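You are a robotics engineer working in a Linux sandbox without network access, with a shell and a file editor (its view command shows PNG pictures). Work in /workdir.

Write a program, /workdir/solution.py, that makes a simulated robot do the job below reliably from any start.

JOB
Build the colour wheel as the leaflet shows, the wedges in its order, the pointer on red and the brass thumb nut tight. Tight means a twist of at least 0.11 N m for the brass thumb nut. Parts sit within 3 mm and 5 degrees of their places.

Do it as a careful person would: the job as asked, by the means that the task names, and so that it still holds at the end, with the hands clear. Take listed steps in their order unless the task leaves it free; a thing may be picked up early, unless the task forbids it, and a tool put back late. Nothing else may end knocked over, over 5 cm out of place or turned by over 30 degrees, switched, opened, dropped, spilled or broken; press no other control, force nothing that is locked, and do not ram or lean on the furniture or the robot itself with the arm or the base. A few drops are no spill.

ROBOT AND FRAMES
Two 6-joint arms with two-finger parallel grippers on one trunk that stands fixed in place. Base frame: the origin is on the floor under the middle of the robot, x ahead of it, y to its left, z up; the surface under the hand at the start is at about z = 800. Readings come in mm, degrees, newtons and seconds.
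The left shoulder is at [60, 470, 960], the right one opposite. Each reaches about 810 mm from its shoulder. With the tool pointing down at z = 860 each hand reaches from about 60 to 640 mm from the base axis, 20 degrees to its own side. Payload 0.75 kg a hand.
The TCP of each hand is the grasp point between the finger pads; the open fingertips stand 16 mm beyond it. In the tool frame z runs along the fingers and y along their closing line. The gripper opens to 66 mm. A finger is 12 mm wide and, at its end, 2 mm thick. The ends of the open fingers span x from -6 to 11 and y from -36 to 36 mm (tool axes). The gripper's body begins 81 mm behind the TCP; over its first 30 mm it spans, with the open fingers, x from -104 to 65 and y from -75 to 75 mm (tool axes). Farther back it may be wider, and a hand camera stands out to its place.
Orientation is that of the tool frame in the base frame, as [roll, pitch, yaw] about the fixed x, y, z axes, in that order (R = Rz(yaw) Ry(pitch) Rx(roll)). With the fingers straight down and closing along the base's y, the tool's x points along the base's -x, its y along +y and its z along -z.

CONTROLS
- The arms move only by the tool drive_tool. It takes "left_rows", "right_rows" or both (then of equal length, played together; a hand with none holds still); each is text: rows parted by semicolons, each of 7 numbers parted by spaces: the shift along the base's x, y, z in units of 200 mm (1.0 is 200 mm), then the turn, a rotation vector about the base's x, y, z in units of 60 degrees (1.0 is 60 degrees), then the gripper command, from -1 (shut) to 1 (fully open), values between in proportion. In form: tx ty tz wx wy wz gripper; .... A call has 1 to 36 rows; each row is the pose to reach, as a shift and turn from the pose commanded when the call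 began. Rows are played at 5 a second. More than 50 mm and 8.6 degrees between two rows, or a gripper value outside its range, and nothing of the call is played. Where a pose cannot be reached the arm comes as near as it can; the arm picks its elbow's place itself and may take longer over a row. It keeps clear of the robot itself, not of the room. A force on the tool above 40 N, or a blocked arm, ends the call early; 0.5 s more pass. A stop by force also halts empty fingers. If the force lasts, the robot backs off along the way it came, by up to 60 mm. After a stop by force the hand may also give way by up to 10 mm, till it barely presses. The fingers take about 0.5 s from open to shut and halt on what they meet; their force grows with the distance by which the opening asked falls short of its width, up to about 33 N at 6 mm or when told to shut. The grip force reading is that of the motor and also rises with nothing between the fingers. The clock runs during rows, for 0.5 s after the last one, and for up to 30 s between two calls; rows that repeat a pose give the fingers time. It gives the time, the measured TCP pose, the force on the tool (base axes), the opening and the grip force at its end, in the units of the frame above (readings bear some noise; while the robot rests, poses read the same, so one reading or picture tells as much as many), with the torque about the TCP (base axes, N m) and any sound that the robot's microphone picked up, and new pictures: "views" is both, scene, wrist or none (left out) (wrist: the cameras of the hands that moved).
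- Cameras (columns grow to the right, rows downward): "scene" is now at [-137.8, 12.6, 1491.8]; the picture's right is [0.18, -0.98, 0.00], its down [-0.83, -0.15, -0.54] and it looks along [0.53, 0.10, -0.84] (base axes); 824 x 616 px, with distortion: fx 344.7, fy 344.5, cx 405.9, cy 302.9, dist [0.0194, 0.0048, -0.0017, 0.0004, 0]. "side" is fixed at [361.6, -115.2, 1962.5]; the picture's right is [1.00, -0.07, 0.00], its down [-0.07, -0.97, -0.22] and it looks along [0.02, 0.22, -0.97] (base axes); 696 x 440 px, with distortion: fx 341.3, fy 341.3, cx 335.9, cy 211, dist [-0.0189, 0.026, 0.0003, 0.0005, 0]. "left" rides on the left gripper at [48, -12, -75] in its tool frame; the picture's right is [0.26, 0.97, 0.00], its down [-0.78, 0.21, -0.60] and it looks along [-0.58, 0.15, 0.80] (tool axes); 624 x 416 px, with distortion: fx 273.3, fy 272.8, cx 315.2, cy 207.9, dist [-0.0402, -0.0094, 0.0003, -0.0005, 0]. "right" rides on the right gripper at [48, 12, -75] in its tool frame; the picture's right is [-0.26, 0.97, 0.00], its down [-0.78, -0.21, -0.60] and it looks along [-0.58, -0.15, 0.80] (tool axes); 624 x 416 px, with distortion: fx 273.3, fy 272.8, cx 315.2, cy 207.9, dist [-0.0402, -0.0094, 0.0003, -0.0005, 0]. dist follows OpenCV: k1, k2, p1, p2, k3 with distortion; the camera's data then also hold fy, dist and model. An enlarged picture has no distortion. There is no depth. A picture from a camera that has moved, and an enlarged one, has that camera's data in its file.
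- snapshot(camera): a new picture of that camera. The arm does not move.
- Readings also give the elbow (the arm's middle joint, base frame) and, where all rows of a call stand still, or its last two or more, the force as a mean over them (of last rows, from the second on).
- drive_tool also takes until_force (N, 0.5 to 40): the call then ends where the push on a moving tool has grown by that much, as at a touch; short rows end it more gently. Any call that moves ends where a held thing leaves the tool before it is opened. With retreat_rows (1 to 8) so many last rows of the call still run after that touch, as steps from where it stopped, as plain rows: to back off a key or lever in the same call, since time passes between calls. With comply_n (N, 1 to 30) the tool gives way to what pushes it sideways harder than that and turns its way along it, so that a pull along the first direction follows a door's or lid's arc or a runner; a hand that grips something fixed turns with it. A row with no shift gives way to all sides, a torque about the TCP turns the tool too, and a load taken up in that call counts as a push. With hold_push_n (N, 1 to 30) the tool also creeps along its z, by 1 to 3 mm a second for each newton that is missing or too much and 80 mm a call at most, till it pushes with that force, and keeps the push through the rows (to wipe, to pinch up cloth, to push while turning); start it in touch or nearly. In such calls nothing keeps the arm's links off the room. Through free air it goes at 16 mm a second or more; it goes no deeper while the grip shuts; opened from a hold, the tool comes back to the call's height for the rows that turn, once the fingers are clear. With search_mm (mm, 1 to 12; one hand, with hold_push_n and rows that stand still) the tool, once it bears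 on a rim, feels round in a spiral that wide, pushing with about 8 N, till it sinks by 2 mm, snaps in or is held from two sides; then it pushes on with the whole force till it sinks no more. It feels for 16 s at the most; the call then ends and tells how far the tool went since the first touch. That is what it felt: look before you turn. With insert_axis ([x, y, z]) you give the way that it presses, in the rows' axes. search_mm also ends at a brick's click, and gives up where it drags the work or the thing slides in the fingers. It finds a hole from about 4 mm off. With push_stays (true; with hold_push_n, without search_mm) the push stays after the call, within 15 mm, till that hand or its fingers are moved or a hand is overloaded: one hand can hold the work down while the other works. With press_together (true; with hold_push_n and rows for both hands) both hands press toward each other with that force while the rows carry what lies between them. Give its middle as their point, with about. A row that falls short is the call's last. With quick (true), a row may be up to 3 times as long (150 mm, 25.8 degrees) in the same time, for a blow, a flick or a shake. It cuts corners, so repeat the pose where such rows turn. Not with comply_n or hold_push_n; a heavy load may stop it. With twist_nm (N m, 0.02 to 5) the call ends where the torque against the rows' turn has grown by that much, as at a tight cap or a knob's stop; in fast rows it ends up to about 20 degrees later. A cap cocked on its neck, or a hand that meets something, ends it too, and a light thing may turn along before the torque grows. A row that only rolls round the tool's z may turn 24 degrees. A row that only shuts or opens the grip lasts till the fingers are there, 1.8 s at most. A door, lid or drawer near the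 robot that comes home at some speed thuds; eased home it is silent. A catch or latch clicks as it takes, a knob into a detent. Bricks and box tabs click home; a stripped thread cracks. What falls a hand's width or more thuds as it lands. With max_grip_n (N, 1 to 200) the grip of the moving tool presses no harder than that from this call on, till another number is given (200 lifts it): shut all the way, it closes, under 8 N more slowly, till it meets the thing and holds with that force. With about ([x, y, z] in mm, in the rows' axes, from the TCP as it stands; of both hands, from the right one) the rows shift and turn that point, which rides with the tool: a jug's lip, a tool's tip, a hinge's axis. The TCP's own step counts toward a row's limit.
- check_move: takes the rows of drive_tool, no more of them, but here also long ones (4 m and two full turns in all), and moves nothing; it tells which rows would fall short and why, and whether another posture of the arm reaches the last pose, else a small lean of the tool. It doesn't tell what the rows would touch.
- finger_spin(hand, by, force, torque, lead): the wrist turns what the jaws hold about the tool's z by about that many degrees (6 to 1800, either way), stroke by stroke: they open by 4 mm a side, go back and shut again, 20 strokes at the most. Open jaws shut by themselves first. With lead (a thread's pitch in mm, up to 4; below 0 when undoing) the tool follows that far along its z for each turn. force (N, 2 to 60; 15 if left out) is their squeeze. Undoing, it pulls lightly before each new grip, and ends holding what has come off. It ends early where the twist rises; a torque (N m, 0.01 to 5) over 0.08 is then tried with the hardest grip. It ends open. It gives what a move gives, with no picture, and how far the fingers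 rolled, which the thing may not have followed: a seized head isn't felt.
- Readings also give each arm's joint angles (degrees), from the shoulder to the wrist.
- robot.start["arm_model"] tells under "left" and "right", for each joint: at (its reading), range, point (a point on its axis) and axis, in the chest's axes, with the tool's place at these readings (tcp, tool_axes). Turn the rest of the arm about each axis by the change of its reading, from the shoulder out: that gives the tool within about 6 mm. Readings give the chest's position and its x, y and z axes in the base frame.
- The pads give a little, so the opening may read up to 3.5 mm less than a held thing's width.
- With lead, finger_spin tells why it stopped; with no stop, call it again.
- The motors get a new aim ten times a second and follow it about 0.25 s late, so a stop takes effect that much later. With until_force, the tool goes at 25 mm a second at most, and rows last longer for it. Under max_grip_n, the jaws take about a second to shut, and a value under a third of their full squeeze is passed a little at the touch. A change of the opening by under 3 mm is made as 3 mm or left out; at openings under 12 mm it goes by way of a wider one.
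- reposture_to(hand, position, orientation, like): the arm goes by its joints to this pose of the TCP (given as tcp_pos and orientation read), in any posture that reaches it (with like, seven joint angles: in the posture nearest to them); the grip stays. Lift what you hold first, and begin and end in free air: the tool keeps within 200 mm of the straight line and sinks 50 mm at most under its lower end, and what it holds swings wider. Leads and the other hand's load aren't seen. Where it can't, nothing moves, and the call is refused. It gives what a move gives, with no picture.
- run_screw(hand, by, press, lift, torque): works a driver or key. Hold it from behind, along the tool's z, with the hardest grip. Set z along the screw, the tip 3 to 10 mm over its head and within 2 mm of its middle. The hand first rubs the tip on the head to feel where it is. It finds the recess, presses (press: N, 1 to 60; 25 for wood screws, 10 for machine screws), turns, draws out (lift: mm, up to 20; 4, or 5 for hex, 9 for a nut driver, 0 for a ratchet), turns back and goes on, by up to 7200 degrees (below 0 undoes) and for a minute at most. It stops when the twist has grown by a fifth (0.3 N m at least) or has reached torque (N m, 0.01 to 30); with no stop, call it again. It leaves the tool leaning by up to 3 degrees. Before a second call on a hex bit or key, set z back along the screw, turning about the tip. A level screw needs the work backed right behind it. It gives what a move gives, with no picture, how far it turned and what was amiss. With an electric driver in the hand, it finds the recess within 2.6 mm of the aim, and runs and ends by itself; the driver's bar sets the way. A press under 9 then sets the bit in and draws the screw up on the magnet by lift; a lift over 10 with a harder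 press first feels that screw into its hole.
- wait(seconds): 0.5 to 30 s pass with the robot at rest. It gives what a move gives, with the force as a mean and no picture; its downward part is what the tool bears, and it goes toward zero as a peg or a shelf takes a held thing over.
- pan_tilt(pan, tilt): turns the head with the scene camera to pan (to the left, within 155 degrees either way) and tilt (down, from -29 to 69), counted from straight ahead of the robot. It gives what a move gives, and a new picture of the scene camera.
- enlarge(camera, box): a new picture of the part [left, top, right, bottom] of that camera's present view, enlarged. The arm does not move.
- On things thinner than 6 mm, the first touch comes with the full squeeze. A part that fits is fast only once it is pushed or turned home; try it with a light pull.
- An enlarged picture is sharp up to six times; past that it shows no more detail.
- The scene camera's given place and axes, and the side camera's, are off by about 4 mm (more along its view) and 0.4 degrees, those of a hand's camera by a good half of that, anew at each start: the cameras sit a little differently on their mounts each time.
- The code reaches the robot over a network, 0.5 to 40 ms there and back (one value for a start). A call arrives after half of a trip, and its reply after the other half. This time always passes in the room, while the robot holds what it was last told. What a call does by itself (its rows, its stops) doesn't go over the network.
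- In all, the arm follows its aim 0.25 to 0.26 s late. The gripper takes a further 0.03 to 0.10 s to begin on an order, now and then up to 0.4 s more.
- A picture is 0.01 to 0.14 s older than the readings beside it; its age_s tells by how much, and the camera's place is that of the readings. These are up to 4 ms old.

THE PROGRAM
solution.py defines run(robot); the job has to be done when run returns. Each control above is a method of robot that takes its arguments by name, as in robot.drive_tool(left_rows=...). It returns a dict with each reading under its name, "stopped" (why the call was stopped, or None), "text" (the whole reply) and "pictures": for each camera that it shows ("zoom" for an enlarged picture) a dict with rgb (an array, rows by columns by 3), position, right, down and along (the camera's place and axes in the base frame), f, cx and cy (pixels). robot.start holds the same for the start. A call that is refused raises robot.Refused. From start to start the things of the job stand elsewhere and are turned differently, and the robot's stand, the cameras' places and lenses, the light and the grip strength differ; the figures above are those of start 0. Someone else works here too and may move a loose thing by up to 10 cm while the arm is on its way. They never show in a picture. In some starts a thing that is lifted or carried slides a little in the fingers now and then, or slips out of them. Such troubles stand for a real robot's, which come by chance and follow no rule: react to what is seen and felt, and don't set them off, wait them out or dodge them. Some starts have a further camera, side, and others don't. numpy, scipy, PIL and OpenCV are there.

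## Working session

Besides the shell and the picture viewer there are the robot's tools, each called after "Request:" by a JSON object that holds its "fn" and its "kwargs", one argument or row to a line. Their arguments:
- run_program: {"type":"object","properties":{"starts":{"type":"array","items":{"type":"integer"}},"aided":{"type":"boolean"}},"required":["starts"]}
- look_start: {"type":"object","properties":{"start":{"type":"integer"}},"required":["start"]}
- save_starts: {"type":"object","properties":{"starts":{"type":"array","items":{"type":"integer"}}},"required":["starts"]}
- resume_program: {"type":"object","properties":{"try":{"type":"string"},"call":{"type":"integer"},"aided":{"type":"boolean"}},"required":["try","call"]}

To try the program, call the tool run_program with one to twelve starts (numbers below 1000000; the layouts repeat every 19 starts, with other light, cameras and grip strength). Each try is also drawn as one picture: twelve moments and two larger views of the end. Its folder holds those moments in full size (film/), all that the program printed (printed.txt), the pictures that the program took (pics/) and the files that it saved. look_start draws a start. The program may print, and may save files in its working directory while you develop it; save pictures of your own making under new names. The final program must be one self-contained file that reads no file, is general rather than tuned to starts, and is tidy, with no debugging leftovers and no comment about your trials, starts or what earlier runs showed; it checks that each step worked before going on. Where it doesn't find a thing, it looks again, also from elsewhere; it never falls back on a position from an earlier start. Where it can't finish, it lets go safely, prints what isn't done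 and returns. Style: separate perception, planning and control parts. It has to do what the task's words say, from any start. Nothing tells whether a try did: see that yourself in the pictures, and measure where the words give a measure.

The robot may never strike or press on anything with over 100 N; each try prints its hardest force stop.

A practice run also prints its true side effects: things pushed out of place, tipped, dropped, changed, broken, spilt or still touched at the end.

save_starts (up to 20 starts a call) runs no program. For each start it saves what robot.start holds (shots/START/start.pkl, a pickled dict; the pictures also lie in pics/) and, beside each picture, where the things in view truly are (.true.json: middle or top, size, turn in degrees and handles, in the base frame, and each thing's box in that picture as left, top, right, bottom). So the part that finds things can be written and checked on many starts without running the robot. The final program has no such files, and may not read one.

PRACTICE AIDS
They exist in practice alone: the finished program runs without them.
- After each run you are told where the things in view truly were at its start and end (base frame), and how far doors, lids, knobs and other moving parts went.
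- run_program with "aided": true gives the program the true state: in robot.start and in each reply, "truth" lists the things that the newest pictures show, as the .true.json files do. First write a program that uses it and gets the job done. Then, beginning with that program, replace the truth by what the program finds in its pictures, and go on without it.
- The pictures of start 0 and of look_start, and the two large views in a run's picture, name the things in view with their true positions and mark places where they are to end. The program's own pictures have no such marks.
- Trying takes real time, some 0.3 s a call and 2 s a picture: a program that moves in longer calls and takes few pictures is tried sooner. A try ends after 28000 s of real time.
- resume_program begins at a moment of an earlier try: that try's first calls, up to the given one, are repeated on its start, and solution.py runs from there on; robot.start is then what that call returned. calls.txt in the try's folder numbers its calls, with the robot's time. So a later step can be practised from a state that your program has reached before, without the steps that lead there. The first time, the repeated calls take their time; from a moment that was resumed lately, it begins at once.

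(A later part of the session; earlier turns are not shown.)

```bash
cd /workdir/dev; cat c_track.py d_find.py e_hand.py e_hand2.py lib.py
```

```text
# =============================================================================
# Perception: pictures, colours, and fitting solids to them
# =============================================================================

HUES = {"red": (-8, 10), "orange": (16, 33), "yellow": (44, 64), "green": (85, 125),
        "teal": (155, 190), "blue": (212, 232), "purple": (255, 295), "pink": (-42, -14),
        "nut": (34, 50)}


def ramp(value, zero, one):
    return np.clip((value - zero) / (one - zero), 0.0, 1.0)


def likeness(image, name):
    """From 0 to 1, how well each pixel's colour suits the named part."""
    hue, saturation, value = cv2.split(cv2.cvtColor(image / 255.0, cv2.COLOR_RGB2HSV))
    if name == "hub":
        return ramp(saturation, 0.38, 0.22) * ramp(value, 0.10, 0.25)
    if name == "pointer":
        return ramp(saturation, 0.40, 0.22) * ramp(value, 0.15, 0.60)
    low, high = HUES[name]
    off = np.abs(wrap(hue - (low + high) / 2)) - (high - low) / 2
    suits = ramp(off, 7.0, 0.0) * ramp(value, 0.04, 0.10)
    if name == "orange":
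        excess = image[..., 0] - image[..., 1]
        return suits * np.maximum(ramp(excess, 42, 66), ramp(excess / (image[..., 0] + 8), .33, .45))
    if name == "nut":
        return suits * np.maximum(ramp(saturation, 0.50, 0.72), 0.6 * ramp(value, 0.9, 1.0))
    return suits * ramp(saturation, *((0.28, 0.50) if name == "yellow" else (0.12, 0.26)))


class View:
    """A picture with its camera."""

    def __init__(self, picture):
        self.image = cv2.GaussianBlur(picture["rgb"].astype(np.float32), (0, 0), 0.7)
        self.height, self.width = self.image.shape[:2]
        red, green, blue = cv2.split(np.log(self.image + 25.0))
        self.tones = cv2.merge([(red + green + blue) / 3, 1.8 * (red - green), 1.3 * (blue - green)])
        axes = np.column_stack([picture["right"], picture["down"], picture["along"]])
        self.pose = make_pose(Rotation.from_matrix(axes).as_matrix(), picture["position"])
        self.focal = np.array([picture["f"], picture.get("fy", picture["f"])], float)
        self.centre = np.array([picture["cx"], picture["cy"]], float)
        self.dist = np.array(picture.get("dist", np.zeros(5)), float)
        self.covers = []
        self._likeness, self._steps = {}, {}

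    @property
    def eye(self):
        return self.pose[:3, 3]

    def seen_from(self, frame):
        """The same picture, with all places counted in another frame."""
        view, back = copy.copy(self), inverse(frame)
        view.pose = back @ self.pose
        view.covers = [(solid, back @ pose) for solid, pose in self.covers]
        return view

    def box(self, points):
        """A box in the picture, of the picture's own shape, that holds these points."""
        size = np.array([self.width, self.height])
        pixels = np.clip(self.project(points), 0, size)
        half = size * np.clip((np.ptp(pixels, axis=0) / size).max(), 1 / 6, 1.0) / 2
        middle = np.clip((pixels.min(axis=0) + pixels.max(axis=0)) / 2, half, size - half)
        return [int(round(v)) for v in (*(middle - half), *(middle + half))]

    def project(self, points):
        points = (np.atleast_2d(points) - self.eye) @ self.pose[:3, :3]
        xy = points[:, :2] / np.maximum(points[:, 2:], 1.0)
        if self.dist.any():
            k1, k2, p1, p2, k3 = self.dist
            x, y = xy.T
            r2 = np.minimum(x * x + y * y, 2.8)
            xy = (xy * (1 + r2 * (k1 + r2 * (k2 + r2 * k3)))[:, None]
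                  + np.column_stack([2 * p1 * x * y + p2 * (r2 + 2 * x * x),
                                     2 * p2 * x * y + p1 * (r2 + 2 * y * y)]))
        return xy * self.focal + self.centre

    def rays(self, pixels):
        matrix = np.diag([*self.focal, 1.0])
        matrix[:2, 2] = self.centre
        xy = cv2.undistortPoints(np.array(pixels, float).reshape(-1, 1, 2), matrix, self.dist)[:, 0]
        return unit(raised(xy, 1.0) @ self.pose[:3, :3].T)

    def on_level(self, pixels, z):
        """The points at height z that these pixels show."""
        rays = self.rays(pixels)
        return self.eye + rays * ((z - self.eye[2]) / np.minimum(rays[:, 2], -1e-3))[:, None]

    def scale(self, point):
        """Pixels to the millimetre at a point."""
        return self.focal[0] / max((point - self.eye) @ self.pose[:3, 2], 20.0)

    def inside(self, pixels, margin=3):
        return np.all((pixels >= margin) & (pixels < [self.width - margin, self.height - margin]),
                      axis=-1)

    def hidden(self, points, covers):
        hidden = np.zeros(len(points), bool)
        for solid, pose in self.covers + list(covers):
            local = inverse(pose)
            hidden |= solid.hides(apply(local, self.eye), apply(local, points),
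                                  1.0 if solid is FINGER else 0.8)
        return hidden

    def likeness(self, name):
        if name not in self._likeness:
            self._likeness[name] = likeness(self.image, name).astype(np.float32)
        return self._likeness[name]

    def steps(self, slack):
        """For each of eight directions, how clearly an edge runs across it near each pixel."""
        if slack not in self._steps:
            tones = cv2.GaussianBlur(self.tones, (0, 0), 0.8)
            dx, dy = (cv2.Sobel(tones, cv2.CV_32F, *order) / 8 for order in ((1, 0), (0, 1)))
            xx, xy, yy = ((a * b).sum(axis=2) for a, b in ((dx, dx), (dx, dy), (dy, dy)))
            kernel = cv2.getStructuringElement(cv2.MORPH_ELLIPSE, (2 * slack + 1,) * 2)
            self._steps[slack] = []
            for c, s in circle(1.0, 16)[:8]:
                along = np.maximum(c * c * xx + 2 * c * s * xy + s * s * yy, 0)
                step = np.sqrt(along) - 1.5 * np.sqrt(np.maximum(xx + yy - along, 0))
                step = np.maximum(step, 0).astype(np.float32)
                step = cv2.dilate(step / (step + 0.04), kernel)
                self._steps[slack].append(cv2.GaussianBlur(step, (0, 0), 0.5 * slack + 0.3))
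        return self._steps[slack]


def sample(image, pixels):
    pixels = pixels.astype(np.float32)
    return cv2.remap(image, pixels[..., 0], pixels[..., 1], cv2.INTER_LINEAR,
                     borderMode=cv2.BORDER_REPLICATE)


class Model:
    """Solids that are fixed to each other, each with its colour's name and its pose."""

    def __init__(self, members, covers=()):
        self.members, self.covers = members, list(covers)

    def visible(self, view, pose):
        """For each member: its name, its visible edges, their pixels and outward normals."""
        placed = [(solid, pose @ local) for _, solid, local in self.members]
        for i, (name, solid, _) in enumerate(self.members):
            edges = solid.edges(apply(inverse(placed[i][1]), view.eye)).moved(placed[i][1])
            others = [other for j, other in enumerate(placed) if j != i]
            edges = edges.only(view.inside(view.project(edges.points))
                               & ~view.hidden(edges.points, self.covers + others))
            if len(edges.points):
                pixels = view.project(edges.points)
                run = unit(view.project(edges.points + 0.1 * edges.tangents) - pixels)
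                normals = np.column_stack([run[:, 1], -run[:, 0]])
                out = view.project(edges.points + 0.1 * edges.outward) - pixels
                normals *= np.where(np.sum(out * normals, axis=1) < 0, -1, 1)[:, None]
                yield name, edges, pixels, normals


def model_of(part, covers=()):
    return Model([(part.name, part.solid, np.eye(4))], covers)


def slide_search(view, model, poses, window, slack):
    """Shift each pose in the picture to where edges and colour agree; best first."""
    steps, results = view.steps(slack), []
    size = 2 * window + 1
    for pose in poses:
        total, count = np.zeros((size, size), np.float32), 0
        for name, edges, pixels, normals in model.visible(view, pose):
            bins = np.round(np.arctan2(normals[:, 1], normals[:, 0]) / (np.pi / 8)).astype(int) % 8
            stride = max(1, len(pixels) // 80)
            for i in range(0, len(pixels), stride):
                patch = window_of(steps[bins[i]], pixels[i], size)
                if name and edges.kinds[i] == OUTLINE:
                    colour, depth = view.likeness(name), (slack + 2.5) * normals[i]
                    inner = window_of(colour, pixels[i] - depth, size)
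                    outer = window_of(colour, pixels[i] + depth, size)
                    patch = 0.6 * patch + 0.5 * inner - 0.3 * outer
                total += stride * patch
                count += stride
        if count >= 12:
            row, column = np.unravel_index(total.argmax(), total.shape)
            middle = np.clip(view.project(pose[:3, 3])[0], 0, [view.width, view.height])
            before, after = view.rays([middle, middle + [column - window, row - window]])
            moved = pose.copy()
            moved[:3, 3] += (after - before) * np.linalg.norm(pose[:3, 3] - view.eye)
            results.append((total.max() / (count + 10), moved))
    return sorted(results, key=lambda result: -result[0])


def window_of(image, pixel, size):
    return cv2.getRectSubPix(image, (size, size), (round(pixel[0]), round(pixel[1])))


def nearest_edges(view, name, kinds, pixels, normals, reach):
    """Along each normal, the offset of the most likely edge, and its strength."""
    offsets = np.arange(-np.ceil(reach) - 2.5, np.ceil(reach) + 2.6, 0.5)
    line = pixels[:, None] + offsets[None, :, None] * normals[:, None]
    tones = sample(view.tones, line)
    change = tones[:, 7:-3] - tones[:, 3:-7]
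    change[..., 0] *= np.where(kinds == OUTLINE, 0.7, 1.5)[:, None]
    strength = np.linalg.norm(change, axis=2)
    darkening = (kinds == RIM) | (kinds == HOLE)
    if darkening.any():
        bright = sample(view.image, line).sum(axis=2)
        drop = (bright[:, 3:-7] - bright[:, 7:-3]) / (bright.max(axis=1, keepdims=True) + 60)
        strength[darkening] = 1.5 * np.maximum(drop[darkening], 0)
    merit = strength / (strength + 0.25)
    if name:
        colour = sample(view.likeness(name), line)
        inner, outer = colour[:, :-10], colour[:, 10:]
        merit *= np.where((kinds == OUTLINE)[:, None], (0.35 + 0.65 * inner) * (1 - 0.6 * outer),
                          np.where((kinds == CREASE)[:, None],
                                   0.35 + 0.65 * np.minimum(inner, outer), 1.0))
    offsets = offsets[5:-5]
    peak = np.zeros(strength.shape, bool)
    peak[:, 1:-1] = (strength[:, 1:-1] >= strength[:, :-2]) & (strength[:, 1:-1] > strength[:, 2:])
    merit *= peak * np.exp(-0.5 * (offsets / reach) ** 2)
    best, rows = np.clip(merit.argmax(axis=1), 1, len(offsets) - 2), np.arange(len(pixels))
    before, at, after = (strength[rows, best + step] for step in (-1, 0, 1))
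    fine = 0.25 * (before - after) / np.minimum(before - 2 * at + after, -1e-6)
    return offsets[best] + np.clip(fine, -0.3, 0.3), at * peak[rows, best]


class Fit:
    """A fitted pose, with the share of its visible edges that the picture bears out."""

    def __init__(self, pose, support=0.0, count=0, spread=None):
        self.pose, self.support, self.count = pose, support, count
        self.spread = np.full(6, np.inf) if spread is None else spread


def refine(view, model, pose, reach, prior, sigma):
    """Pull the model's edges onto the picture's, held by a prior pose of that spread."""
    fit = Fit(pose)
    for reach in [max(reach * share, 2.0) for share in (1, 0.8, 0.6, 0.45, 0.3, 0.2)] + [2.0]:
        found = [(edges.points, pixels, normals,
                  *nearest_edges(view, name, edges.kinds, pixels, normals, reach))
                 for name, edges, pixels, normals in model.visible(view, pose)]
        if not found:
            return Fit(pose)
        points, pixels, normals, offsets, strength = map(np.concatenate, zip(*found))
        slope = np.column_stack([np.sum((view.project(points + 0.1 * axis) - pixels) * normals, 1)
                                 for axis in np.eye(3)]) / 0.1
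        jacobian = np.hstack([slope, np.radians(np.cross(points - pose[:3, 3], slope))])
        trust = ramp(strength, 0.04, 0.16)
        pull, firmness = np.concatenate(difference(prior, pose)), 1.0 / np.square(sigma)
        step, tolerance = np.zeros(6), max(0.6, reach / 4)
        for _ in range(5):
            misfit = (offsets - jacobian @ step) / tolerance
            weights = trust / (1 + misfit ** 2) ** 2 / (2 * tolerance) ** 2
            normal = jacobian.T @ (weights[:, None] * jacobian) + np.diag(firmness)
            step = np.linalg.solve(normal, jacobian.T @ (weights * offsets) + firmness * pull)
        pose = shift(step[:3]) @ turn_about(pose[:3, 3], step[3:]) @ pose
        agree = trust * ramp(np.abs(offsets - jacobian @ step), 1.6, 0.6)
        fit = Fit(pose, agree.mean(), int(agree.sum()), np.sqrt(np.diag(np.linalg.inv(normal))))
    return fit


def colour_share(view, part, pose):
    """How much of the part's outline has the part's colour just inside it, and not outside."""
    for name, edges, pixels, normals in model_of(part).visible(view, pose):
        outline = edges.kinds == OUTLINE
        if outline.any():
            depths = np.array([-2.0, -1.0, 1.5]) * max(view.scale(pose[:3, 3]), 2.0)
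            line = pixels[outline, None] + depths[None, :, None] * normals[outline, None]
            deep, shallow, outer = sample(view.likeness(name), line).T
            return float(np.mean(np.maximum(deep, shallow) - 0.5 * outer))
    return 0.0


# =============================================================================
# Perception: finding the tray and the parts
# =============================================================================

def attitudes(part, thorough):
    """Orientations in which a loose part may be lying."""
    if part.solid is NUT:
        rings = ((0, 1), (25, 6), (50, 10), (75, 14), (100, 14), (135, 8), (180, 1))
        return [turn(tilt * heading(a)) for tilt, count in rings
                for a in np.arange(count) * 360.0 / count]
    if part.solid is HUB:
        rings = ((0, 1), (20, 6), (45, 8), (90, 12)) if thorough else ((0, 1), (18, 6))
        return [turn(tilt * heading(a)) for tilt, count in rings
                for a in np.arange(count) * 360.0 / count]
    if part.solid is POINTER:
        tips = [turn([roll, 0, 0]) for roll in ((0, 28, -28, 90) if thorough else (0, 28, -28))]
        return [turn_z(yaw) @ tip for yaw in range(0, 360, 6) for tip in tips]
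    tips = [np.eye(4)]
    if thorough:
        tips += [turn(25 * heading(a)) for a in range(0, 360, 90)]
        tips += [turn([0, 90, 0]), turn([0, -90, 0]), turn([90, 0, 0]) @ turn_z(-22.5)]
    return [turn_z(yaw) @ tip for yaw in range(0, 360, 10) for tip in tips]


def blobs(view, part, count):
    """Pixels around which there is a patch of the part's colour, of about its size."""
    size = {NUT: 9.0, POINTER: 9.0, HUB: 15.0, WEDGE: 16.0}[part.solid]
    middle = view.on_level([view.width / 2, view.height / 2], BOARD_Z)[0]
    size = min(size * view.scale(middle), 40.0)
    colour = cv2.resize(view.likeness(part.name), None, fx=0.25, fy=0.25,
                        interpolation=cv2.INTER_AREA)
    score = (cv2.GaussianBlur(colour, (0, 0), size / 4)
             - 1.2 * cv2.GaussianBlur(colour, (0, 0), 2.5 * size / 4))
    peaks = (score == cv2.dilate(score, np.ones((2 * int(size / 4) + 3,) * 2))) & (score > 0.04)
    pixels = np.argwhere(peaks)[np.argsort(-score[peaks]), ::-1] * 4 + 1.5
    if not len(pixels):
        return []
    places = view.on_level(pixels, BOARD_Z + 10)
    within = (np.all((places[:, :2] > WORK_AREA[0]) & (places[:, :2] < WORK_AREA[1]), axis=1)
              & ~view.hidden(places, []))
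    return list(pixels[within][:count])


def merit_of(view, part, fit):
    """One figure, from 0 to 1, for how surely the fit shows the part."""
    share = ramp(colour_share(view, part, fit.pose), 0.0, 0.55)
    return fit.support * share * ramp(fit.count, 8, 30)


def upright(part, pose):
    """The same solid, with its z turned up where its symmetry allows."""
    if part.solid is not NUT and pose[2, 2] < 0:
        pose = pose @ turn([180, 0, 0])
    return shift(pose[:3, 3]) @ turn(swing(UP, pose[:3, 2])) if part.round else pose


def best_fit(view, part, guesses, window, sigma, covers=(), keep=4):
    """Search around the guesses and refine the most promising; gives the merit and the fit."""
    model, best = model_of(part, covers), (0.0, Fit(guesses[0]))
    scale = view.scale(guesses[0][:3, 3])
    slack = int(np.clip(round(1.2 * scale), 1, 4))
    for _, pose in slide_search(view, model, guesses, int(window * scale) + 1, slack)[:keep]:
        fit = refine(view, model, pose, 3.0 * slack + 1, pose, sigma)
        merit = merit_of(view, part, fit)
        if merit > best[0]:
            best = merit, fit
    best[1].pose = upright(part, best[1].pose)
    return best


def lying(view, part, pixel, attitude, level):
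    """The pose in that attitude which rests on the level and shows at the pixel."""
    return shift(view.on_level(pixel, level - part.solid.lowest(attitude))[0]) @ attitude


def detect(view, part, scene, thorough=False):
    """Look for a part anywhere in the picture; gives the merit and the fit."""
    best = (0.0, None)
    for pixel in blobs(view, part, 6 if thorough else 4):
        level = BOARD_Z
        for _ in range(2):
            level = scene.level_at(view.on_level(pixel, level + 10)[0])
        guesses = [lying(view, part, pixel, attitude, level) for attitude in attitudes(part, thorough)]
        found = best_fit(view, part, guesses, 28 if part.solid is POINTER else 16,
                         [30, 30, 5, 12, 12, 12], keep=8 if thorough else 4)
        best = max(best, found, key=lambda result: result[0])
        if best[0] > 0.72:
            break
    return best


def detect_tray(view):
    """Find the tray by the pattern of its pale walls, as seen from straight above."""
    step, z = 2.0, BOARD_Z + PLATE + WALL
    xs, ys = (np.arange(low - 100, high + 100, step) for low, high in WORK_AREA.T)
    grid = np.stack(np.meshgrid(xs, ys, [z], indexing="ij"), axis=-1).reshape(-1, 3)
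    pixels = view.project(grid).reshape(len(xs), len(ys), 2)
    above = sample(view.tones[..., 0], pixels)
    above = (above - cv2.GaussianBlur(above, (0, 0), 4)).clip(-0.3, 0.3) * view.inside(pixels)
    best = (-np.inf, None)
    for yaw in range(-21, 22, 3):
        pattern = np.zeros((105, 105), np.float32)
        for point in apply(turn_z(yaw), TRAY.points - 1.5 * TRAY.second) / step + 52:
            pattern[int(round(point[0])), int(round(point[1]))] = 1
        pattern = cv2.GaussianBlur(pattern, (0, 0), 0.8) - cv2.GaussianBlur(pattern, (0, 0), 4)
        score = cv2.matchTemplate(above.astype(np.float32), pattern, cv2.TM_CCORR)
        i, j = np.unravel_index(score.argmax(), score.shape)
        if score.max() > best[0]:
            best = score.max(), shift(xs[i + 52], ys[j + 52], z - WALL) @ turn_z(yaw)
    return best[1]


def flattened(pose, z):
    return shift(*pose[:2, 3], z) @ turn_z(yaw_of(levelled(pose)))


def fit_flat(view, model, pose, window, turns):
    """Fit something that lies flat at a known height, anywhere in a window around a pose."""
    scale, z = view.scale(pose[:3, 3]), pose[2, 3]
    found = slide_search(view, model, [pose @ turn_z(yaw) for yaw in turns], int(window * scale) + 1, 2)
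    guesses = [shift(view.on_level(view.project(guess[:3, 3]), z)[0] - guess[:3, 3]) @ guess
               for _, guess in found[:3]]
    fits = [refine(view, model, guess, 9, guess, [9, 9, 2, 1, 1, 5]) for guess in guesses]
    return max(fits, key=lambda fit: fit.support, default=Fit(pose))


def finger_edges(gap):
    """Points, tangents and outward directions of the finger edges that a hand camera sees."""
    outward = np.where(np.abs(FINGER.tangents[:, :1]) > 0.9, UP,
                       np.where(FINGER.points[:, :1] < 0, [-1.0, 0, 0], [1.0, 1.0, 0]))
    edges = Edges(FINGER.points, FINGER.tangents, outward, FINGER.kinds)
    both = [edges.moved(pose) for pose in finger_poses(np.eye(4), gap)]
    return [np.vstack([getattr(side, field) for side in both])
            for field in ("points", "tangents", "outward")]


def find_mount(views, mount, gap):
    """Correct the camera's place on the gripper by where the fingers show in its pictures."""
    view = views[0]
    bright = np.mean([np.log(v.image.max(axis=2) + 25.0) for v in views], axis=0)
    points, tangents, outward = finger_edges(gap)

    def pixels_at(offset, nudge=0.0):
        return view.project(apply(view.pose @ inverse(mount), points - offset + nudge))

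    run = unit(pixels_at(0.0, 0.1 * tangents) - pixels_at(0.0))
    normals = np.column_stack([run[:, 1], -run[:, 0]])
    normals *= np.sign(np.sum((pixels_at(0.0, 0.1 * outward) - pixels_at(0.0)) * normals, 1))[:, None]
    best = np.zeros(3)
    for step, count, width in ((1.0, 8, 2.5), (0.4, 3, 1.2), (0.15, 3, 1.0)):
        blurred = cv2.GaussianBlur(bright, (0, 0), width / 2)
        grid = best + step * np.array(list(itertools.product(range(-count, count + 1), repeat=3)))
        pixels = np.array([pixels_at(offset) for offset in grid])
        rise = sample(blurred, pixels + width * normals) - sample(blurred, pixels - width * normals)
        score = (rise / (np.abs(rise) + 0.4)).mean(axis=1)
        best = grid[score.argmax()]
    return shift(best) @ mount, score.max()


def track_tray(view, scene, covers=(), window=8.0):
    """Fit the tray, with what is on it, near where it is believed to be."""
    model, sigma = scene.wheel(covers), [30, 30, 30, 8, 8, 8]
    if window < 10:
        fit = refine(view, model, scene.tray, 7, scene.tray, [3, 3, 2, 0.8, 0.8, 1.0])
        if fit.support > 0.72:
            return fit
    turns = (0, -3, 3, -6, 6) if window > 10 else (0,)
    guesses = [turn_about(view.eye, yaw * UP) @ scene.tray for yaw in turns]
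    found = slide_search(view, model, guesses, int(2 * window * view.scale(scene.tray[:3, 3])), 4)
    fits = [refine(view, model, refine(view, model, pose, 12, pose, sigma).pose, 4, pose, sigma)
            for _, pose in found[:2]]
    return max(fits, key=lambda fit: fit.support, default=Fit(scene.tray))


def track_part(view, part, pose, window, covers=()):
    """Fit a part near where it is believed to be; gives the merit and the fit."""
    middle = pose[:3, 3]
    if part.solid is NUT:
        guesses = [pose] + [shift(middle) @ attitude for attitude in attitudes(part, False)]
    elif window < 8:
        guesses = [pose]
    else:
        guesses = [shift(depth * unit(middle - view.eye)) @ turn_about(middle, yaw * UP) @ pose
                   for depth in (0, -9, 9) for yaw in ((0,) if part.round else (0, -7, 7))]
    return best_fit(view, part, guesses, window, [20, 20, 10, 8, 8, 8], covers,
                    keep=8 if part.solid is NUT else 3)


def track_held(view, part, tool, held, search):
    """Fit a part in the fingers; its pose is counted in the tool's frame."""
    view, sigma = view.seen_from(tool), [6, 1, 6, 3, 8, 4]
    if not search:
        fit = refine(view, model_of(part), held, 8, held, sigma)
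        if fit.support > 0.7:
            fit.pose = same_way_round(part, fit.pose, held)
            return merit_of(view, part, fit), fit
    guesses = [shift(0, 0, depth) @ turn_about([PAD_X, 0, 10], [0, lean, 0]) @ held
               for depth in (0, -4, 4) for lean in (0, -8, 8, -18, 18)]
    found = slide_search(view, model_of(part), guesses, 24, 3)
    fits = [refine(view, model_of(part), pose, 10, pose, sigma) for _, pose in found[:4]]
    merit, fit = max(((merit_of(view, part, fit), fit) for fit in fits),
                     key=lambda result: result[0], default=(0.0, Fit(held)))
    fit.pose = same_way_round(part, fit.pose, held)
    return merit, fit


def same_way_round(part, pose, like):
    """For a round part, the pose spun about its axis to be most like another."""
    if not part.round:
        return pose
    return make_pose(turn(swing(like[:3, 2], pose[:3, 2]))[:3, :3] @ like[:3, :3], pose[:3, 3])


def misfit(view, part, pose, like):
    """By how many mm, across the line of sight, two poses of a part differ at the most."""
    points = np.zeros((1, 3)) if part.round else part.solid.corners
    gaps = view.project(apply(pose, points)) - view.project(apply(like, points))
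    return np.linalg.norm(gaps, axis=1).max() / view.scale(like[:3, 3])


def seen_on_tray(view, scene, part, tray):
    """A part's pose on the tray if it is in its place, else None.

    The pointer may be turned in its place, and the nut may stand higher on the thread.
    """
    covers = [(TRAY, tray)] + [(other.solid, tray @ other.on_tray) for other in scene.parts
                               if other is not part and other.on_tray is not None]
    places, window, sigma = [part.seat], 5.0, [4, 4, 3, 4, 4, 4]
    if part.solid is POINTER:
        places, window, sigma = [turn_z(yaw) @ part.seat for yaw in range(0, 360, 4)], 2.5, [2, 2, 2, 2, 2, 6]
    elif part.solid is NUT:
        places, window, sigma = [shift(0, 0, z) @ part.seat for z in (0, 3, 6, 9)], 2.0, [1, 1, 4, 1, 1, 1]
    merit, fit = best_fit(view, part, [tray @ place for place in places], window, sigma, covers)
    found, place = inverse(tray) @ fit.pose, part.seat
    if part.solid is POINTER:
        place = turn_z(yaw_of(found)) @ part.seat
    elif part.solid is NUT:
        place = shift(0, 0, np.clip(found[2, 3] - part.seat[2, 3], 0.0, THREAD_LENGTH + 2)) @ part.seat
    off = misfit(view, part, fit.pose, tray @ place)
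    LOG("seat", view, scene, part, tray, covers, merit, fit, off)
    near = off < (2.4 if part.solid is WEDGE else 3.5) and abs(found[2, 3] - place[2, 3]) < 5.0
    return place if merit > 0.4 and near else None


import pickle,sys,glob,time,os,json
exec(''.join(open('/workdir/dev/'+f).read() for f in ['a_geom.py','b_shapes.py','c_track.py','d_find.py','e_hand.py','k_kin.py','p_plan.py']))
LOG=lambda *a:None
np.set_printoptions(precision=2,suppress=True,linewidth=200)
def load(n):
    p=pickle.load(open(n+'.pkl','rb')); p['rgb']=cv2.imread(n+'.png')[:,:,::-1]; v=View(p); v.p=p; return v
def tname(part): return {'hub':'grey hub','pointer':'white pointer','nut':'brass thumb nut'}.get(part.name,part.name+' wedge')
def tcentre(part,T): return apply(T,{'pointer':[16,0,0],'nut':[0,0,-3]}.get(part.name,[0,0,0]))
def crop(v,model,T,size=300,rad=None,label=''):
    c=v.project(T[:3,3])[0]; r=(rad or model.members[0][1].radius*1.25)*v.scale(T[:3,3]); s=size/2/r
    A=np.array([[s,0,size/2-s*c[0]],[0,s,size/2-s*c[1]]]); im=cv2.warpAffine(np.ascontiguousarray(v.p['rgb'][:,:,::-1]),A,(size,size),flags=cv2.INTER_CUBIC)
    for n,e,px,nr in model.visible(v,T):
        for u in px: cv2.circle(im,tuple((A@[*u,1]).round().astype(int)),1,(0,255,0),-1)
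    cv2.putText(im,label,(2,12),0,.45,(0,255,255),1); return im
def mont(ims,cols,out='/workdir/v/m.png'):
    ims=list(ims)
    while len(ims)%cols: ims.append(ims[0]*0)
    cv2.imwrite(out,np.vstack([np.hstack(ims[i:i+cols]) for i in range(0,len(ims),cols)]))
def readpose(r,h): return make_pose(Rotation.from_euler('xyz',r[h+'_orientation'],degrees=True).as_matrix(),r[h+'_tcp_pos'])
exec(open('/workdir/dev/e_hand2.py').read())
def dload(f):
    d=pickle.load(open(f,'rb')); p=d['pic']; p['rgb']=cv2.imdecode(p['rgb'],1); v=View(p); v.p=p; v.pose=d['pose']; v.covers=[(FINGER,c) for c in d['covers']]; return v,d
```

```bash
cd /workdir/runs/015_start4; wc -l log.txt; grep -n -E "CHECKPOINT|STOP|TROUBLE|== plan|SEAT|SOUND|END" log.txt | cut -c1-190 | awk 'NR>60' | head -150
```

```text
493 log.txt
235:== plan pink right 7.8 take lean 35 gap 65 spot [440.4 107.4 820. ] tilt 0
241:CHECKPOINT 291 place t 536.1 cpu 36
242:== plan pink right 6.4  spot [440.4 107.4 820. ] tilt 0
243:CHECKPOINT 297 <lambda> t 556.5 cpu 36
244:== plan pink left 2.6 take lean 30 gap 65 seat
250:CHECKPOINT 307 place t 579.6 cpu 37
251:== plan pink left 1.5  seat
262:94 SEAT pink 0.96/0.96 off 1.8 [-0.8 -0.6  0.3] [ 0.2 -0.2  0.3]
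263:CHECKPOINT 324 inspect t 605.2 cpu 37
265:96 SEAT red 0.81/0.92 off 1.6 [-0.6  0.4 -0.1] [ 0.8  1.2 -0.6]
266:97 SEAT orange 0.93/0.93 off 1.2 [-0.1  0.9 -0.7] [ 0.2  1.3 -0. ]
267:98 SEAT yellow 1.00/1.00 off 0.7 [-0.6 -0.3  0.2] [-0.2  0.2  0.2]
268:99 SEAT green 0.98/0.98 off 1.1 [-0.6  1.4 -1.6] [ 0.3 -1.4 -1. ]
269:100 SEAT teal 0.92/0.92 off 1.4 [ 0.7 -0.9 -0. ] [-0.1 -1.3  0.1]
270:101 SEAT blue 0.81/0.94 off 1.2 [-0.2 -0.7 -1.2] [-0.5 -1.6 -0.1]
271:102 SEAT purple 1.00/1.00 off 0.2 [0.  0.2 0.2] [ 0.2 -0.2  0.1]
272:103 SEAT pink 0.93/0.93 off 0.5 [ 0.1 -0.3 -0.3] [0.1 1.  0.1]
273:CHECKPOINT 327 <lambda> t 611.6 cpu 38
274:== plan hub left 2.4 take lean 30 gap 66 seat
277:== plan hub left 2.3 take lean 29 gap 66 seat
284:CHECKPOINT 340 place t 638.3 cpu 39
285:== plan hub left 1.6  seat
298:113 SEAT hub 1.00/1.00 off 1.0 [0.4 1.  2.2] [0.  0.5 0.1]
299:CHECKPOINT 360 <lambda> t 675.2 cpu 40
300:== plan pointer right 6.7 take lean 19 gap 48 spot [ 500.4 -332.6  822.8] tilt 15
305:TROUBLE the fingers missed the pointer
306:CHECKPOINT 371 recover t 699.0 cpu 41
311:CHECKPOINT 379 <lambda> t 708.8 cpu 47
312:== plan pointer right 7.3 take lean 25 gap 48 spot [ 519.8 -292.7  822.8] tilt 15
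315:   STOP 387 drive_tool stopped in row 3 (right hand): the force on the tool passed its limit at 40 N (the readings are from after the stop); the commanded pose is now the measured one
316:TROUBLE the right arm stopped early: stopped in row 3 (right hand): the force on the tool passed its limit at 40 N (the readings are from after the stop); the commanded pose is now the m
317:CHECKPOINT 387 recover t 730.1 cpu 48
322:CHECKPOINT 396 <lambda> t 740.2 cpu 53
323:== plan pointer right 7.6 take lean 26 gap 48 spot [ 511.2 -394.2  822.8] tilt 15
326:   STOP 404 drive_tool stopped in row 3 (right hand): the force on the tool passed its limit at 40 N (the readings are from after the stop); the commanded pose is now the measured one
327:TROUBLE the right arm stopped early: stopped in row 3 (right hand): the force on the tool passed its limit at 40 N (the readings are from after the stop); the commanded pose is now the m
328:CHECKPOINT 404 recover t 760.8 cpu 54
333:CHECKPOINT 413 <lambda> t 770.9 cpu 59
334:== plan pointer right 7.6 take lean 26 gap 48 spot [ 470.4 -274.5  822.8] tilt 15
339:   STOP 423 drive_tool stopped in row 1 (right hand): the force on the tool passed its limit at 49 N (the readings are from after the stop); the commanded pose is now the measured one
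340:TROUBLE the right arm stopped early: stopped in row 1 (right hand): the force on the tool passed its limit at 49 N (the readings are from after the stop); the commanded pose is now the m
341:CHECKPOINT 423 recover t 794.2 cpu 61
346:CHECKPOINT 432 <lambda> t 804.3 cpu 65
347:== plan pointer right 2.4 take lean 21 gap 48 seat
353:CHECKPOINT 443 place t 826.1 cpu 66
354:== plan pointer right 0.6  seat
365:134 SEAT pointer 0.96/0.96 off 1.5 [ 0.1 -0.8  2.6] [-1.4 -0.2  0.2]
366:CHECKPOINT 464 <lambda> t 854.6 cpu 67
367:== plan nut left 6.5 take lean 13 gap 46 spot [448.1  65.4 820. ] tilt 0
373:CHECKPOINT 477 place t 883.0 cpu 69
374:== plan nut left 6.4  spot [448.1  65.4 820. ] tilt 0
375:CHECKPOINT 482 <lambda> t 894.9 cpu 69
376:== plan nut left 6.1 take lean 5 gap 46 spot [448.1  65.4 820. ] tilt 0
382:CHECKPOINT 493 place t 916.9 cpu 71
383:== plan nut left 6.1  spot [448.1  65.4 820. ] tilt 0
384:CHECKPOINT 498 <lambda> t 928.2 cpu 71
385:== plan nut left 6.1 take lean 5 gap 46 spot [448.1  65.4 820. ] tilt 0
391:CHECKPOINT 509 place t 944.2 cpu 73
392:== plan nut left 6.1  spot [448.1  65.4 820. ] tilt 0
393:   STOP 510 drive_tool stopped in row 7 (left hand): the held thing left the tool; the commanded pose is now the measured one
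394:TROUBLE the left arm stopped early: stopped in row 7 (left hand): the held thing left the tool; the commanded pose is now the measured one
395:CHECKPOINT 510 recover t 946.4 cpu 73
399:CHECKPOINT 519 <lambda> t 956.3 cpu 75
400:== plan nut right 4.4 take lean 24 gap 46 seat
403:== plan nut right 6.1 take lean 29 gap 40 seat
406:== plan nut left 6.2 take lean 5 gap 46 spot [448.1  65.4 820. ] tilt 0
412:CHECKPOINT 536 place t 997.7 cpu 82
413:== plan nut left 6.1  spot [448.1  65.4 820. ] tilt 0
414:CHECKPOINT 541 <lambda> t 1008.0 cpu 82
415:== plan nut left 6.1 take lean 5 gap 46 spot [448.1  65.4 820. ] tilt 0
421:CHECKPOINT 552 place t 1023.3 cpu 84
422:== plan nut left 6.1  spot [448.1  65.4 820. ] tilt 0
423:CHECKPOINT 557 <lambda> t 1037.5 cpu 84
424:== plan nut left 6.1 take lean 5 gap 46 spot [448.1  65.4 820. ] tilt 0
430:CHECKPOINT 568 place t 1057.5 cpu 86
431:== plan nut left 6.1  spot [448.1  65.4 820. ] tilt 0
432:CHECKPOINT 573 <lambda> t 1067.0 cpu 87
433:== plan nut left 6.1 take lean 5 gap 46 spot [448.1  65.4 820. ] tilt 0
439:CHECKPOINT 582 place t 1083.0 cpu 89
440:== plan nut left 6.1  spot [448.1  65.4 820. ] tilt 0
441:CHECKPOINT 587 <lambda> t 1095.0 cpu 89
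442:== plan nut left 6.1 take lean 5 gap 46 spot [448.1  65.4 820. ] tilt 0
448:CHECKPOINT 596 place t 1110.8 cpu 91
449:== plan nut left 6.1  spot [448.1  65.4 820. ] tilt 0
450:CHECKPOINT 601 <lambda> t 1121.1 cpu 91
451:== plan nut left 6.1 take lean 5 gap 46 spot [448.1  65.4 820. ] tilt 0
457:CHECKPOINT 611 place t 1138.0 cpu 94
458:== plan nut left 6.1  spot [448.1  65.4 820. ] tilt 0
459:CHECKPOINT 616 <lambda> t 1149.2 cpu 94
460:== plan nut left 6.1 take lean 5 gap 46 spot [448.1  65.4 820. ] tilt 0
466:CHECKPOINT 627 place t 1165.3 cpu 96
467:== plan nut left 6.1  spot [448.1  65.4 820. ] tilt 0
468:CHECKPOINT 632 <lambda> t 1176.0 cpu 96
469:== plan nut left 6.1 take lean 5 gap 46 spot [448.1  65.4 820. ] tilt 0
475:CHECKPOINT 641 place t 1191.5 cpu 98
476:== plan nut left 6.2  spot [448.1  65.4 820. ] tilt 0
477:CHECKPOINT 646 <lambda> t 1202.0 cpu 99
478:== plan nut left 6.1 take lean 5 gap 46 spot [448.1  65.4 820. ] tilt 0
484:CHECKPOINT 656 place t 1217.0 cpu 101
485:== plan nut left 6.1  spot [448.1  65.4 820. ] tilt 0
486:CHECKPOINT 661 <lambda> t 1227.4 cpu 101
487:== plan nut left 6.1 take lean 5 gap 46 spot [448.1  65.4 820. ] tilt 0
493:END undone ['put on the nut', 'tighten the nut'] cpu 104
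```

```bash
cd /workdir/runs/015_start4; sed -n 1,20p log.txt | cut -c1-200; sed -n 296,425p log.txt | cut -c1-210; ls | grep -v "^d[0-9]\|^ck_"; sed -n 380,392p calls.txt | cut -c1-400
```

```text
CHECKPOINT 0 get_ready t 0.0 cpu 0
1 wheel 0.97 490 [520.4 -32.6 823.7] yaw -0.0
board [529.1 -30.5 805.5] -0.28751116504657503 0.4285606984934853
survey red 0.90 [ 550.2 -455.8  808.8] 13
survey orange 0.95 [437.9 130.7 824.2] 1
survey yellow 0.92 [647.5 116.2 817.5] 2
survey green 1.00 [ 475.2 -182.6  820. ] 1
survey teal 0.82 [545.6 127.1 818. ] 1
survey blue 0.94 [ 424.4 -360.6  820.4] 1
survey purple 0.95 [475.8 228.2 819.6] 1
survey pink 1.00 [ 570.9 -180.9  819.5] 1
survey hub 0.98 [628.7 355.5 824.2] 1
survey pointer 0.95 [ 630.4 -323.7  818.1] 25
survey nut 0.61 [643.1 262.7 817.8] 3
mount 0.54766375 [ 2.5 -0.3 -5.2]
2 tray l 0.97 368 [-2.9 -1.2  0.4] [-0.5 -0.6  0.2] t 26.9
mount 0.4522783 [ 2.8  0.7 -4. ]
3 tray r 0.95 360 [ 2.8 -0.3 -2. ] [-1.7 -2.1 -3. ] t 42.1
CHECKPOINT 18 <lambda> t 42.1 cpu 8
== plan red right 5.5 take lean 42 gap 65 seat
   at [ 1.1 -0.3  4.2] [-0.1 -0.3 -0.1] F [2.9, -1.6, 7.9]
112 tray l 0.70 285 [-0.1  0.1  0.2] [-0.3 -0.6  0.2] t 675.2
113 SEAT hub 1.00/1.00 off 1.0 [0.4 1.  2.2] [0.  0.5 0.1]
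CHECKPOINT 360 <lambda> t 675.2 cpu 40
== plan pointer right 6.7 take lean 19 gap 48 spot [ 500.4 -332.6  822.8] tilt 15
114 part pointer 0.93/0.93 [ 629.8 -332.6  809.9] tilt 25.8 [-1.  -8.7 -7.8] [-2.6  0.9 -0.9]
115 part pointer 0.94/0.94 [ 631.6 -332.   812. ] tilt 26.0 [1.7 0.6 2.1] [-2.3 -0.2  1.1]
   at [ 2.3 -4.7  9.2] [-0.1 -0.6 -0.8] F [-8.4, -6.3, 17.2]
   shut 0.0 30.0 25.8
TROUBLE the fingers missed the pointer
CHECKPOINT 371 recover t 699.0 cpu 41
116 wheel 0.67 479 [524.5 -33.2 820.3] yaw -0.1
board [519.6 -32.7 805.1] 0.058698998538369115 0.6396028015989682
survey pointer 0.94 [ 626.6 -324.3  821.3] 29
survey nut 0.58 [646.  263.7 815.2] 3
CHECKPOINT 379 <lambda> t 708.8 cpu 47
== plan pointer right 7.3 take lean 25 gap 48 spot [ 519.8 -292.7  822.8] tilt 15
117 part pointer 0.92/0.92 [ 629.2 -335.2  811.9] tilt 32.2 [  2.6 -10.9  -9.3] [-4.1  2.7  1.6]
118 part pointer 0.96/0.96 [ 630.4 -334.1  810. ] tilt 33.3 [ 1.2  1.1 -1.9] [ 1.8  1.4 -0.7]
   STOP 387 drive_tool stopped in row 3 (right hand): the force on the tool passed its limit at 40 N (the readings are from after the stop); the commanded pose is now the measured one
TROUBLE the right arm stopped early: stopped in row 3 (right hand): the force on the tool passed its limit at 40 N (the readings are from after the stop); the commanded pose is now the measured one
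CHECKPOINT 387 recover t 730.1 cpu 48
119 wheel 0.66 476 [524.5 -33.2 820.2] yaw -0.2
board [528.8 -34.1 805.7] 0.38180693445822944 0.4537755481750743
survey pointer 0.94 [ 629.  -325.   819.1] 29
survey nut 0.58 [637.2 260.7 822.9] 2
CHECKPOINT 396 <lambda> t 740.2 cpu 53
== plan pointer right 7.6 take lean 26 gap 48 spot [ 511.2 -394.2  822.8] tilt 15
120 part pointer 0.93/0.93 [ 629.1 -335.2  811.8] tilt 31.9 [  0.1 -10.2  -7.4] [-4.   2.8 -0.1]
121 part pointer 0.96/0.96 [ 629.9 -334.   809.8] tilt 32.8 [ 0.8  1.2 -1.9] [ 0.6  1.  -0.1]
   STOP 404 drive_tool stopped in row 3 (right hand): the force on the tool passed its limit at 40 N (the readings are from after the stop); the commanded pose is now the measured one
TROUBLE the right arm stopped early: stopped in row 3 (right hand): the force on the tool passed its limit at 40 N (the readings are from after the stop); the commanded pose is now the measured one
CHECKPOINT 404 recover t 760.8 cpu 54
122 wheel 0.67 486 [524.4 -33.2 820.4] yaw -0.2
board [524.8 -28.9 804.8] 0.037310302028146225 0.42266506108246155
survey pointer 0.94 [ 629.1 -325.   819. ] 29
survey nut 0.56 [637.  260.6 823.1] 2
CHECKPOINT 413 <lambda> t 770.9 cpu 59
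== plan pointer right 7.6 take lean 26 gap 48 spot [ 470.4 -274.5  822.8] tilt 15
123 part pointer 0.94/0.94 [ 629.1 -335.2  812. ] tilt 32.1 [ -0.  -10.1  -7.1] [-5.2  2.8  0.4]
124 part pointer 0.97/0.97 [ 630.5 -334.2  810.3] tilt 32.6 [ 1.4  1.  -1.6] [ 1.4  0.7 -0.5]
   at [ 1.4 -5.1 12.4] [ 0.1 -0.6 -0.8] F [6.8, -5.7, 22.3]
   shut 8.2 30.0 33.1
   STOP 423 drive_tool stopped in row 1 (right hand): the force on the tool passed its limit at 49 N (the readings are from after the stop); the commanded pose is now the measured one
TROUBLE the right arm stopped early: stopped in row 1 (right hand): the force on the tool passed its limit at 49 N (the readings are from after the stop); the commanded pose is now the measured one
CHECKPOINT 423 recover t 794.2 cpu 61
125 wheel 0.67 480 [524.5 -33.2 820.3] yaw -0.2
board [524.6 -29.2 804.9] 0.06502094202687303 0.4139052308495316
survey pointer 0.94 [ 618.9 -317.7  818.2] 3
survey nut 0.57 [637.1 260.7 823. ] 2
CHECKPOINT 432 <lambda> t 804.3 cpu 65
== plan pointer right 2.4 take lean 21 gap 48 seat
126 part pointer 0.99/0.99 [ 623.3 -322.1  820.1] tilt 2.5 [ 4.4 -4.3  1.9] [-2.   0.9  0.4]
127 part pointer 0.93/0.93 [ 622.1 -322.6  820.6] tilt 3.8 [-1.2 -0.6  0.5] [-1.1 -0.8  0.2]
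   at [ 0.6  0.8 -0.6] [ 0.6 -0.1  0.1] F [11.4, 5.6, -4.1]
   shut 28.6 30.0 32.7
128 held 0.91/0.91 58 [ 2.9 -0.1 14.6] [ 0.6 -0.1  0.9] [-1.5 -1.  -0.6] gap 28.6
CHECKPOINT 443 place t 826.1 cpu 66
== plan pointer right 0.6  seat
129 held 0.87/0.87 55 [ 2.9  0.  14.6] [-0.   0.1 -0. ] [-0.7 -1.2 -0.4] gap 28.6
130 tray r 0.63 215 [-5.7  0.5  0.9] [ 0.7 -0.1  0.2] t 831.0
   at [-0.7 -0.5  0.8] [ 0.1  0.3 -0.2] F [11.6, 11.3, -2.7]
131 held 0.89/0.89 57 [ 2.8  0.  14.5] [-0.1  0.  -0. ] [-0.   0.6 -0.1] gap 28.6
132 tray r 0.66 245 [-0.1  1.  -0.4] [-0.6  0.5  0.6] t 837.6
   at [-0.3  0.9 -0.4] [0.4 0.4 0.2] F [1.1, -0.5, -5.1]
   at [-0.8 -0.7 -3.9] [-0.4  0.4  0. ] F [1.0, 0.8, 4.2]
   at [ 0.7 -0.5  1. ] [-0.2 -0.3  0.3] F [7.8, 8.7, 11.1]
   at [ 0.7 -0.5  3. ] [-0.2 -0.4  0.3] F [7.0, 6.9, 10.6]
133 tray r 0.68 313 [ 0.4 -0.4  0.3] [-0.3  0.1 -0.3] t 854.6
134 SEAT pointer 0.96/0.96 off 1.5 [ 0.1 -0.8  2.6] [-1.4 -0.2  0.2]
CHECKPOINT 464 <lambda> t 854.6 cpu 67
== plan nut left 6.5 take lean 13 gap 46 spot [448.1  65.4 820. ] tilt 0
135 part nut 0.77/0.77 [648.6 268.4 815.7] tilt 3.4 [ 7.8  1.5 -0.9] [ 0.9 -0.6  0. ]
136 part nut 0.69/0.69 [648.4 268.8 815.8] tilt 3.1 [-0.2  0.3  0.1] [ 0.4  0.3 -0. ]
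   at [3.5 0.7 0.7] [-0.  -0.9  0.2] F [-17.3, 7.3, 0.5]
   shut 26.8 28.0 32.8
137 held 0.64/0.64 32 [-0.3  0.2  9. ] [-3.   0.2 -0.1] [-2.  -3.8 -0.3] gap 26.8
CHECKPOINT 477 place t 883.0 cpu 69
== plan nut left 6.4  spot [448.1  65.4 820. ] tilt 0
CHECKPOINT 482 <lambda> t 894.9 cpu 69
== plan nut left 6.1 take lean 5 gap 46 spot [448.1  65.4 820. ] tilt 0
138 part nut 0.80/0.80 [449.   66.4 821. ] tilt 1.4 [0.9 1.  1. ] [  -1.9   -0.2 -150. ]
139 part nut 0.78/0.78 [448.8  66.9 820.5] tilt 1.7 [-0.1  0.5 -0.5] [  -3.6   -2.3 -149.9]
   at [-1.5  0.6 -1. ] [0.  0.4 0.1] F [6.3, -7.2, -3.9]
   shut 26.6 28.0 33.1
140 held 0.41/0.77 39 [1.1 0.3 8. ] [-1.3  0.3 -1.1] [ 0.7 -0.6 -0.1] gap 26.6
CHECKPOINT 493 place t 916.9 cpu 71
== plan nut left 6.1  spot [448.1  65.4 820. ] tilt 0
CHECKPOINT 498 <lambda> t 928.2 cpu 71
== plan nut left 6.1 take lean 5 gap 46 spot [448.1  65.4 820. ] tilt 0
141 part nut 0.75/0.75 [450.2  65.5 821.1] tilt 0.8 [2.1 0.2 1.1] [-0.2  0.9 60. ]
142 part nut 0.69/0.69 [449.9  65.7 821. ] tilt 1.3 [-0.3  0.2 -0.1] [ 0.5  1.  60. ]
   at [-1.1  0.4 -2.1] [ 0.   0.5 -0.1] F [-2.8, 2.8, 1.6]
   shut 26.6 28.0 33.1
143 held 0.63/0.71 36 [0.9 0.3 7.4] [-1.5  0.3 -1.7] [ 0.1 -0.4 -0. ] gap 26.6
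CHECKPOINT 509 place t 944.2 cpu 73
== plan nut left 6.1  spot [448.1  65.4 820. ] tilt 0
   STOP 510 drive_tool stopped in row 7 (left hand): the held thing left the tool; the commanded pose is now the measured one
TROUBLE the left arm stopped early: stopped in row 7 (left hand): the held thing left the tool; the commanded pose is now the measured one
CHECKPOINT 510 recover t 946.4 cpu 73
144 wheel 0.65 504 [524.4 -33.2 820.4] yaw -0.1
board [524.5 -29.1 804.8] 0.06499034389298874 0.4085085230259584
survey nut 0.38 [436.9  57.5 821.6] 5
CHECKPOINT 519 <lambda> t 956.3 cpu 75
== plan nut right 4.4 take lean 24 gap 46 seat
145 part nut 0.01/0.19 [450.6  46.7 852.7] tilt 102.5 [  0.  -18.4 -13.3] [-102.6  -13.9   27. ]
146 sighting nut 0.88 [444.   58.7 820.6] 7
== plan nut right 6.1 take lean 29 gap 40 seat
147 part nut 0.27/0.42 [447.1  62.7 828.2] tilt 97.8 [3.1 4.1 7.6] [ 32.  -87.8   4.3]
148 sighting nut 0.81 [446.9  56.6 820.8] 4
== plan nut left 6.2 take lean 5 gap 46 spot [448.1  65.4 820. ] tilt 0
149 part nut 0.82/0.82 [443.4  58.6 820.8] tilt 1.4 [-3.5  2.  -0. ] [ 1.1 -2.8  0. ]
150 part nut 0.72/0.72 [443.   58.5 820.6] tilt 1.5 [-0.4 -0.1 -0.2] [-0.1  0.  -0. ]
   at [-0.2  0.7  1.5] [-0.1 -0.2  0.1] F [-0.4, 1.6, 3.7]
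   shut 26.6 28.0 33.7
151 held 0.45/0.71 36 [2.1 0.3 9.8] [-0.3  0.3  0.7] [ 0.  0. -0.] gap 26.6
CHECKPOINT 536 place t 997.7 cpu 82
== plan nut left 6.1  spot [448.1  65.4 820. ] tilt 0
CHECKPOINT 541 <lambda> t 1008.0 cpu 82
== plan nut left 6.1 take lean 5 gap 46 spot [448.1  65.4 820. ] tilt 0
152 part nut 0.79/0.79 [448.3  64.4 821.2] tilt 0.9 [ 0.2 -1.   1.2] [-0.1  0.9 45. ]
153 part nut 0.70/0.70 [448.3  64.7 820.9] tilt 1.3 [-0.   0.3 -0.3] [ 0.1  0.6 45. ]
   at [0.3 0.6 3.1] [ 0.2 -0.5  0.2] F [13.1, -13.3, -3.6]
   shut 26.8 28.0 32.4
154 held 0.61/0.61 33 [ 3.1  0.2 11.4] [0.7 0.2 2.2] [-0.1 -4.2  0. ] gap 26.8
CHECKPOINT 552 place t 1023.3 cpu 84
== plan nut left 6.1  spot [448.1  65.4 820. ] tilt 0
CHECKPOINT 557 <lambda> t 1037.5 cpu 84
== plan nut left 6.1 take lean 5 gap 46 spot [448.1  65.4 820. ] tilt 0
155 part nut 0.77/0.77 [449.9  64.7 821.2] tilt 0.9 [ 1.8 -0.7  1.2] [  -1.     0.1 -105. ]
calls.txt
film
film.png
leaflet.jpg
log.txt
pics
printed.txt
solution.py
380 721.9 s drive_tool
381 721.9 s snapshot
382 724.1 s drive_tool
383 724.1 s snapshot
384 725.3 s drive_tool
385 727.4 s drive_tool
386 728.5 s drive_tool
387 730.1 s drive_tool
388 732.5 s drive_tool
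389 733.2 s reposture_to
390 734.3 s drive_tool
391 740.2 s drive_tool
392 741.2 s pan_tilt
```

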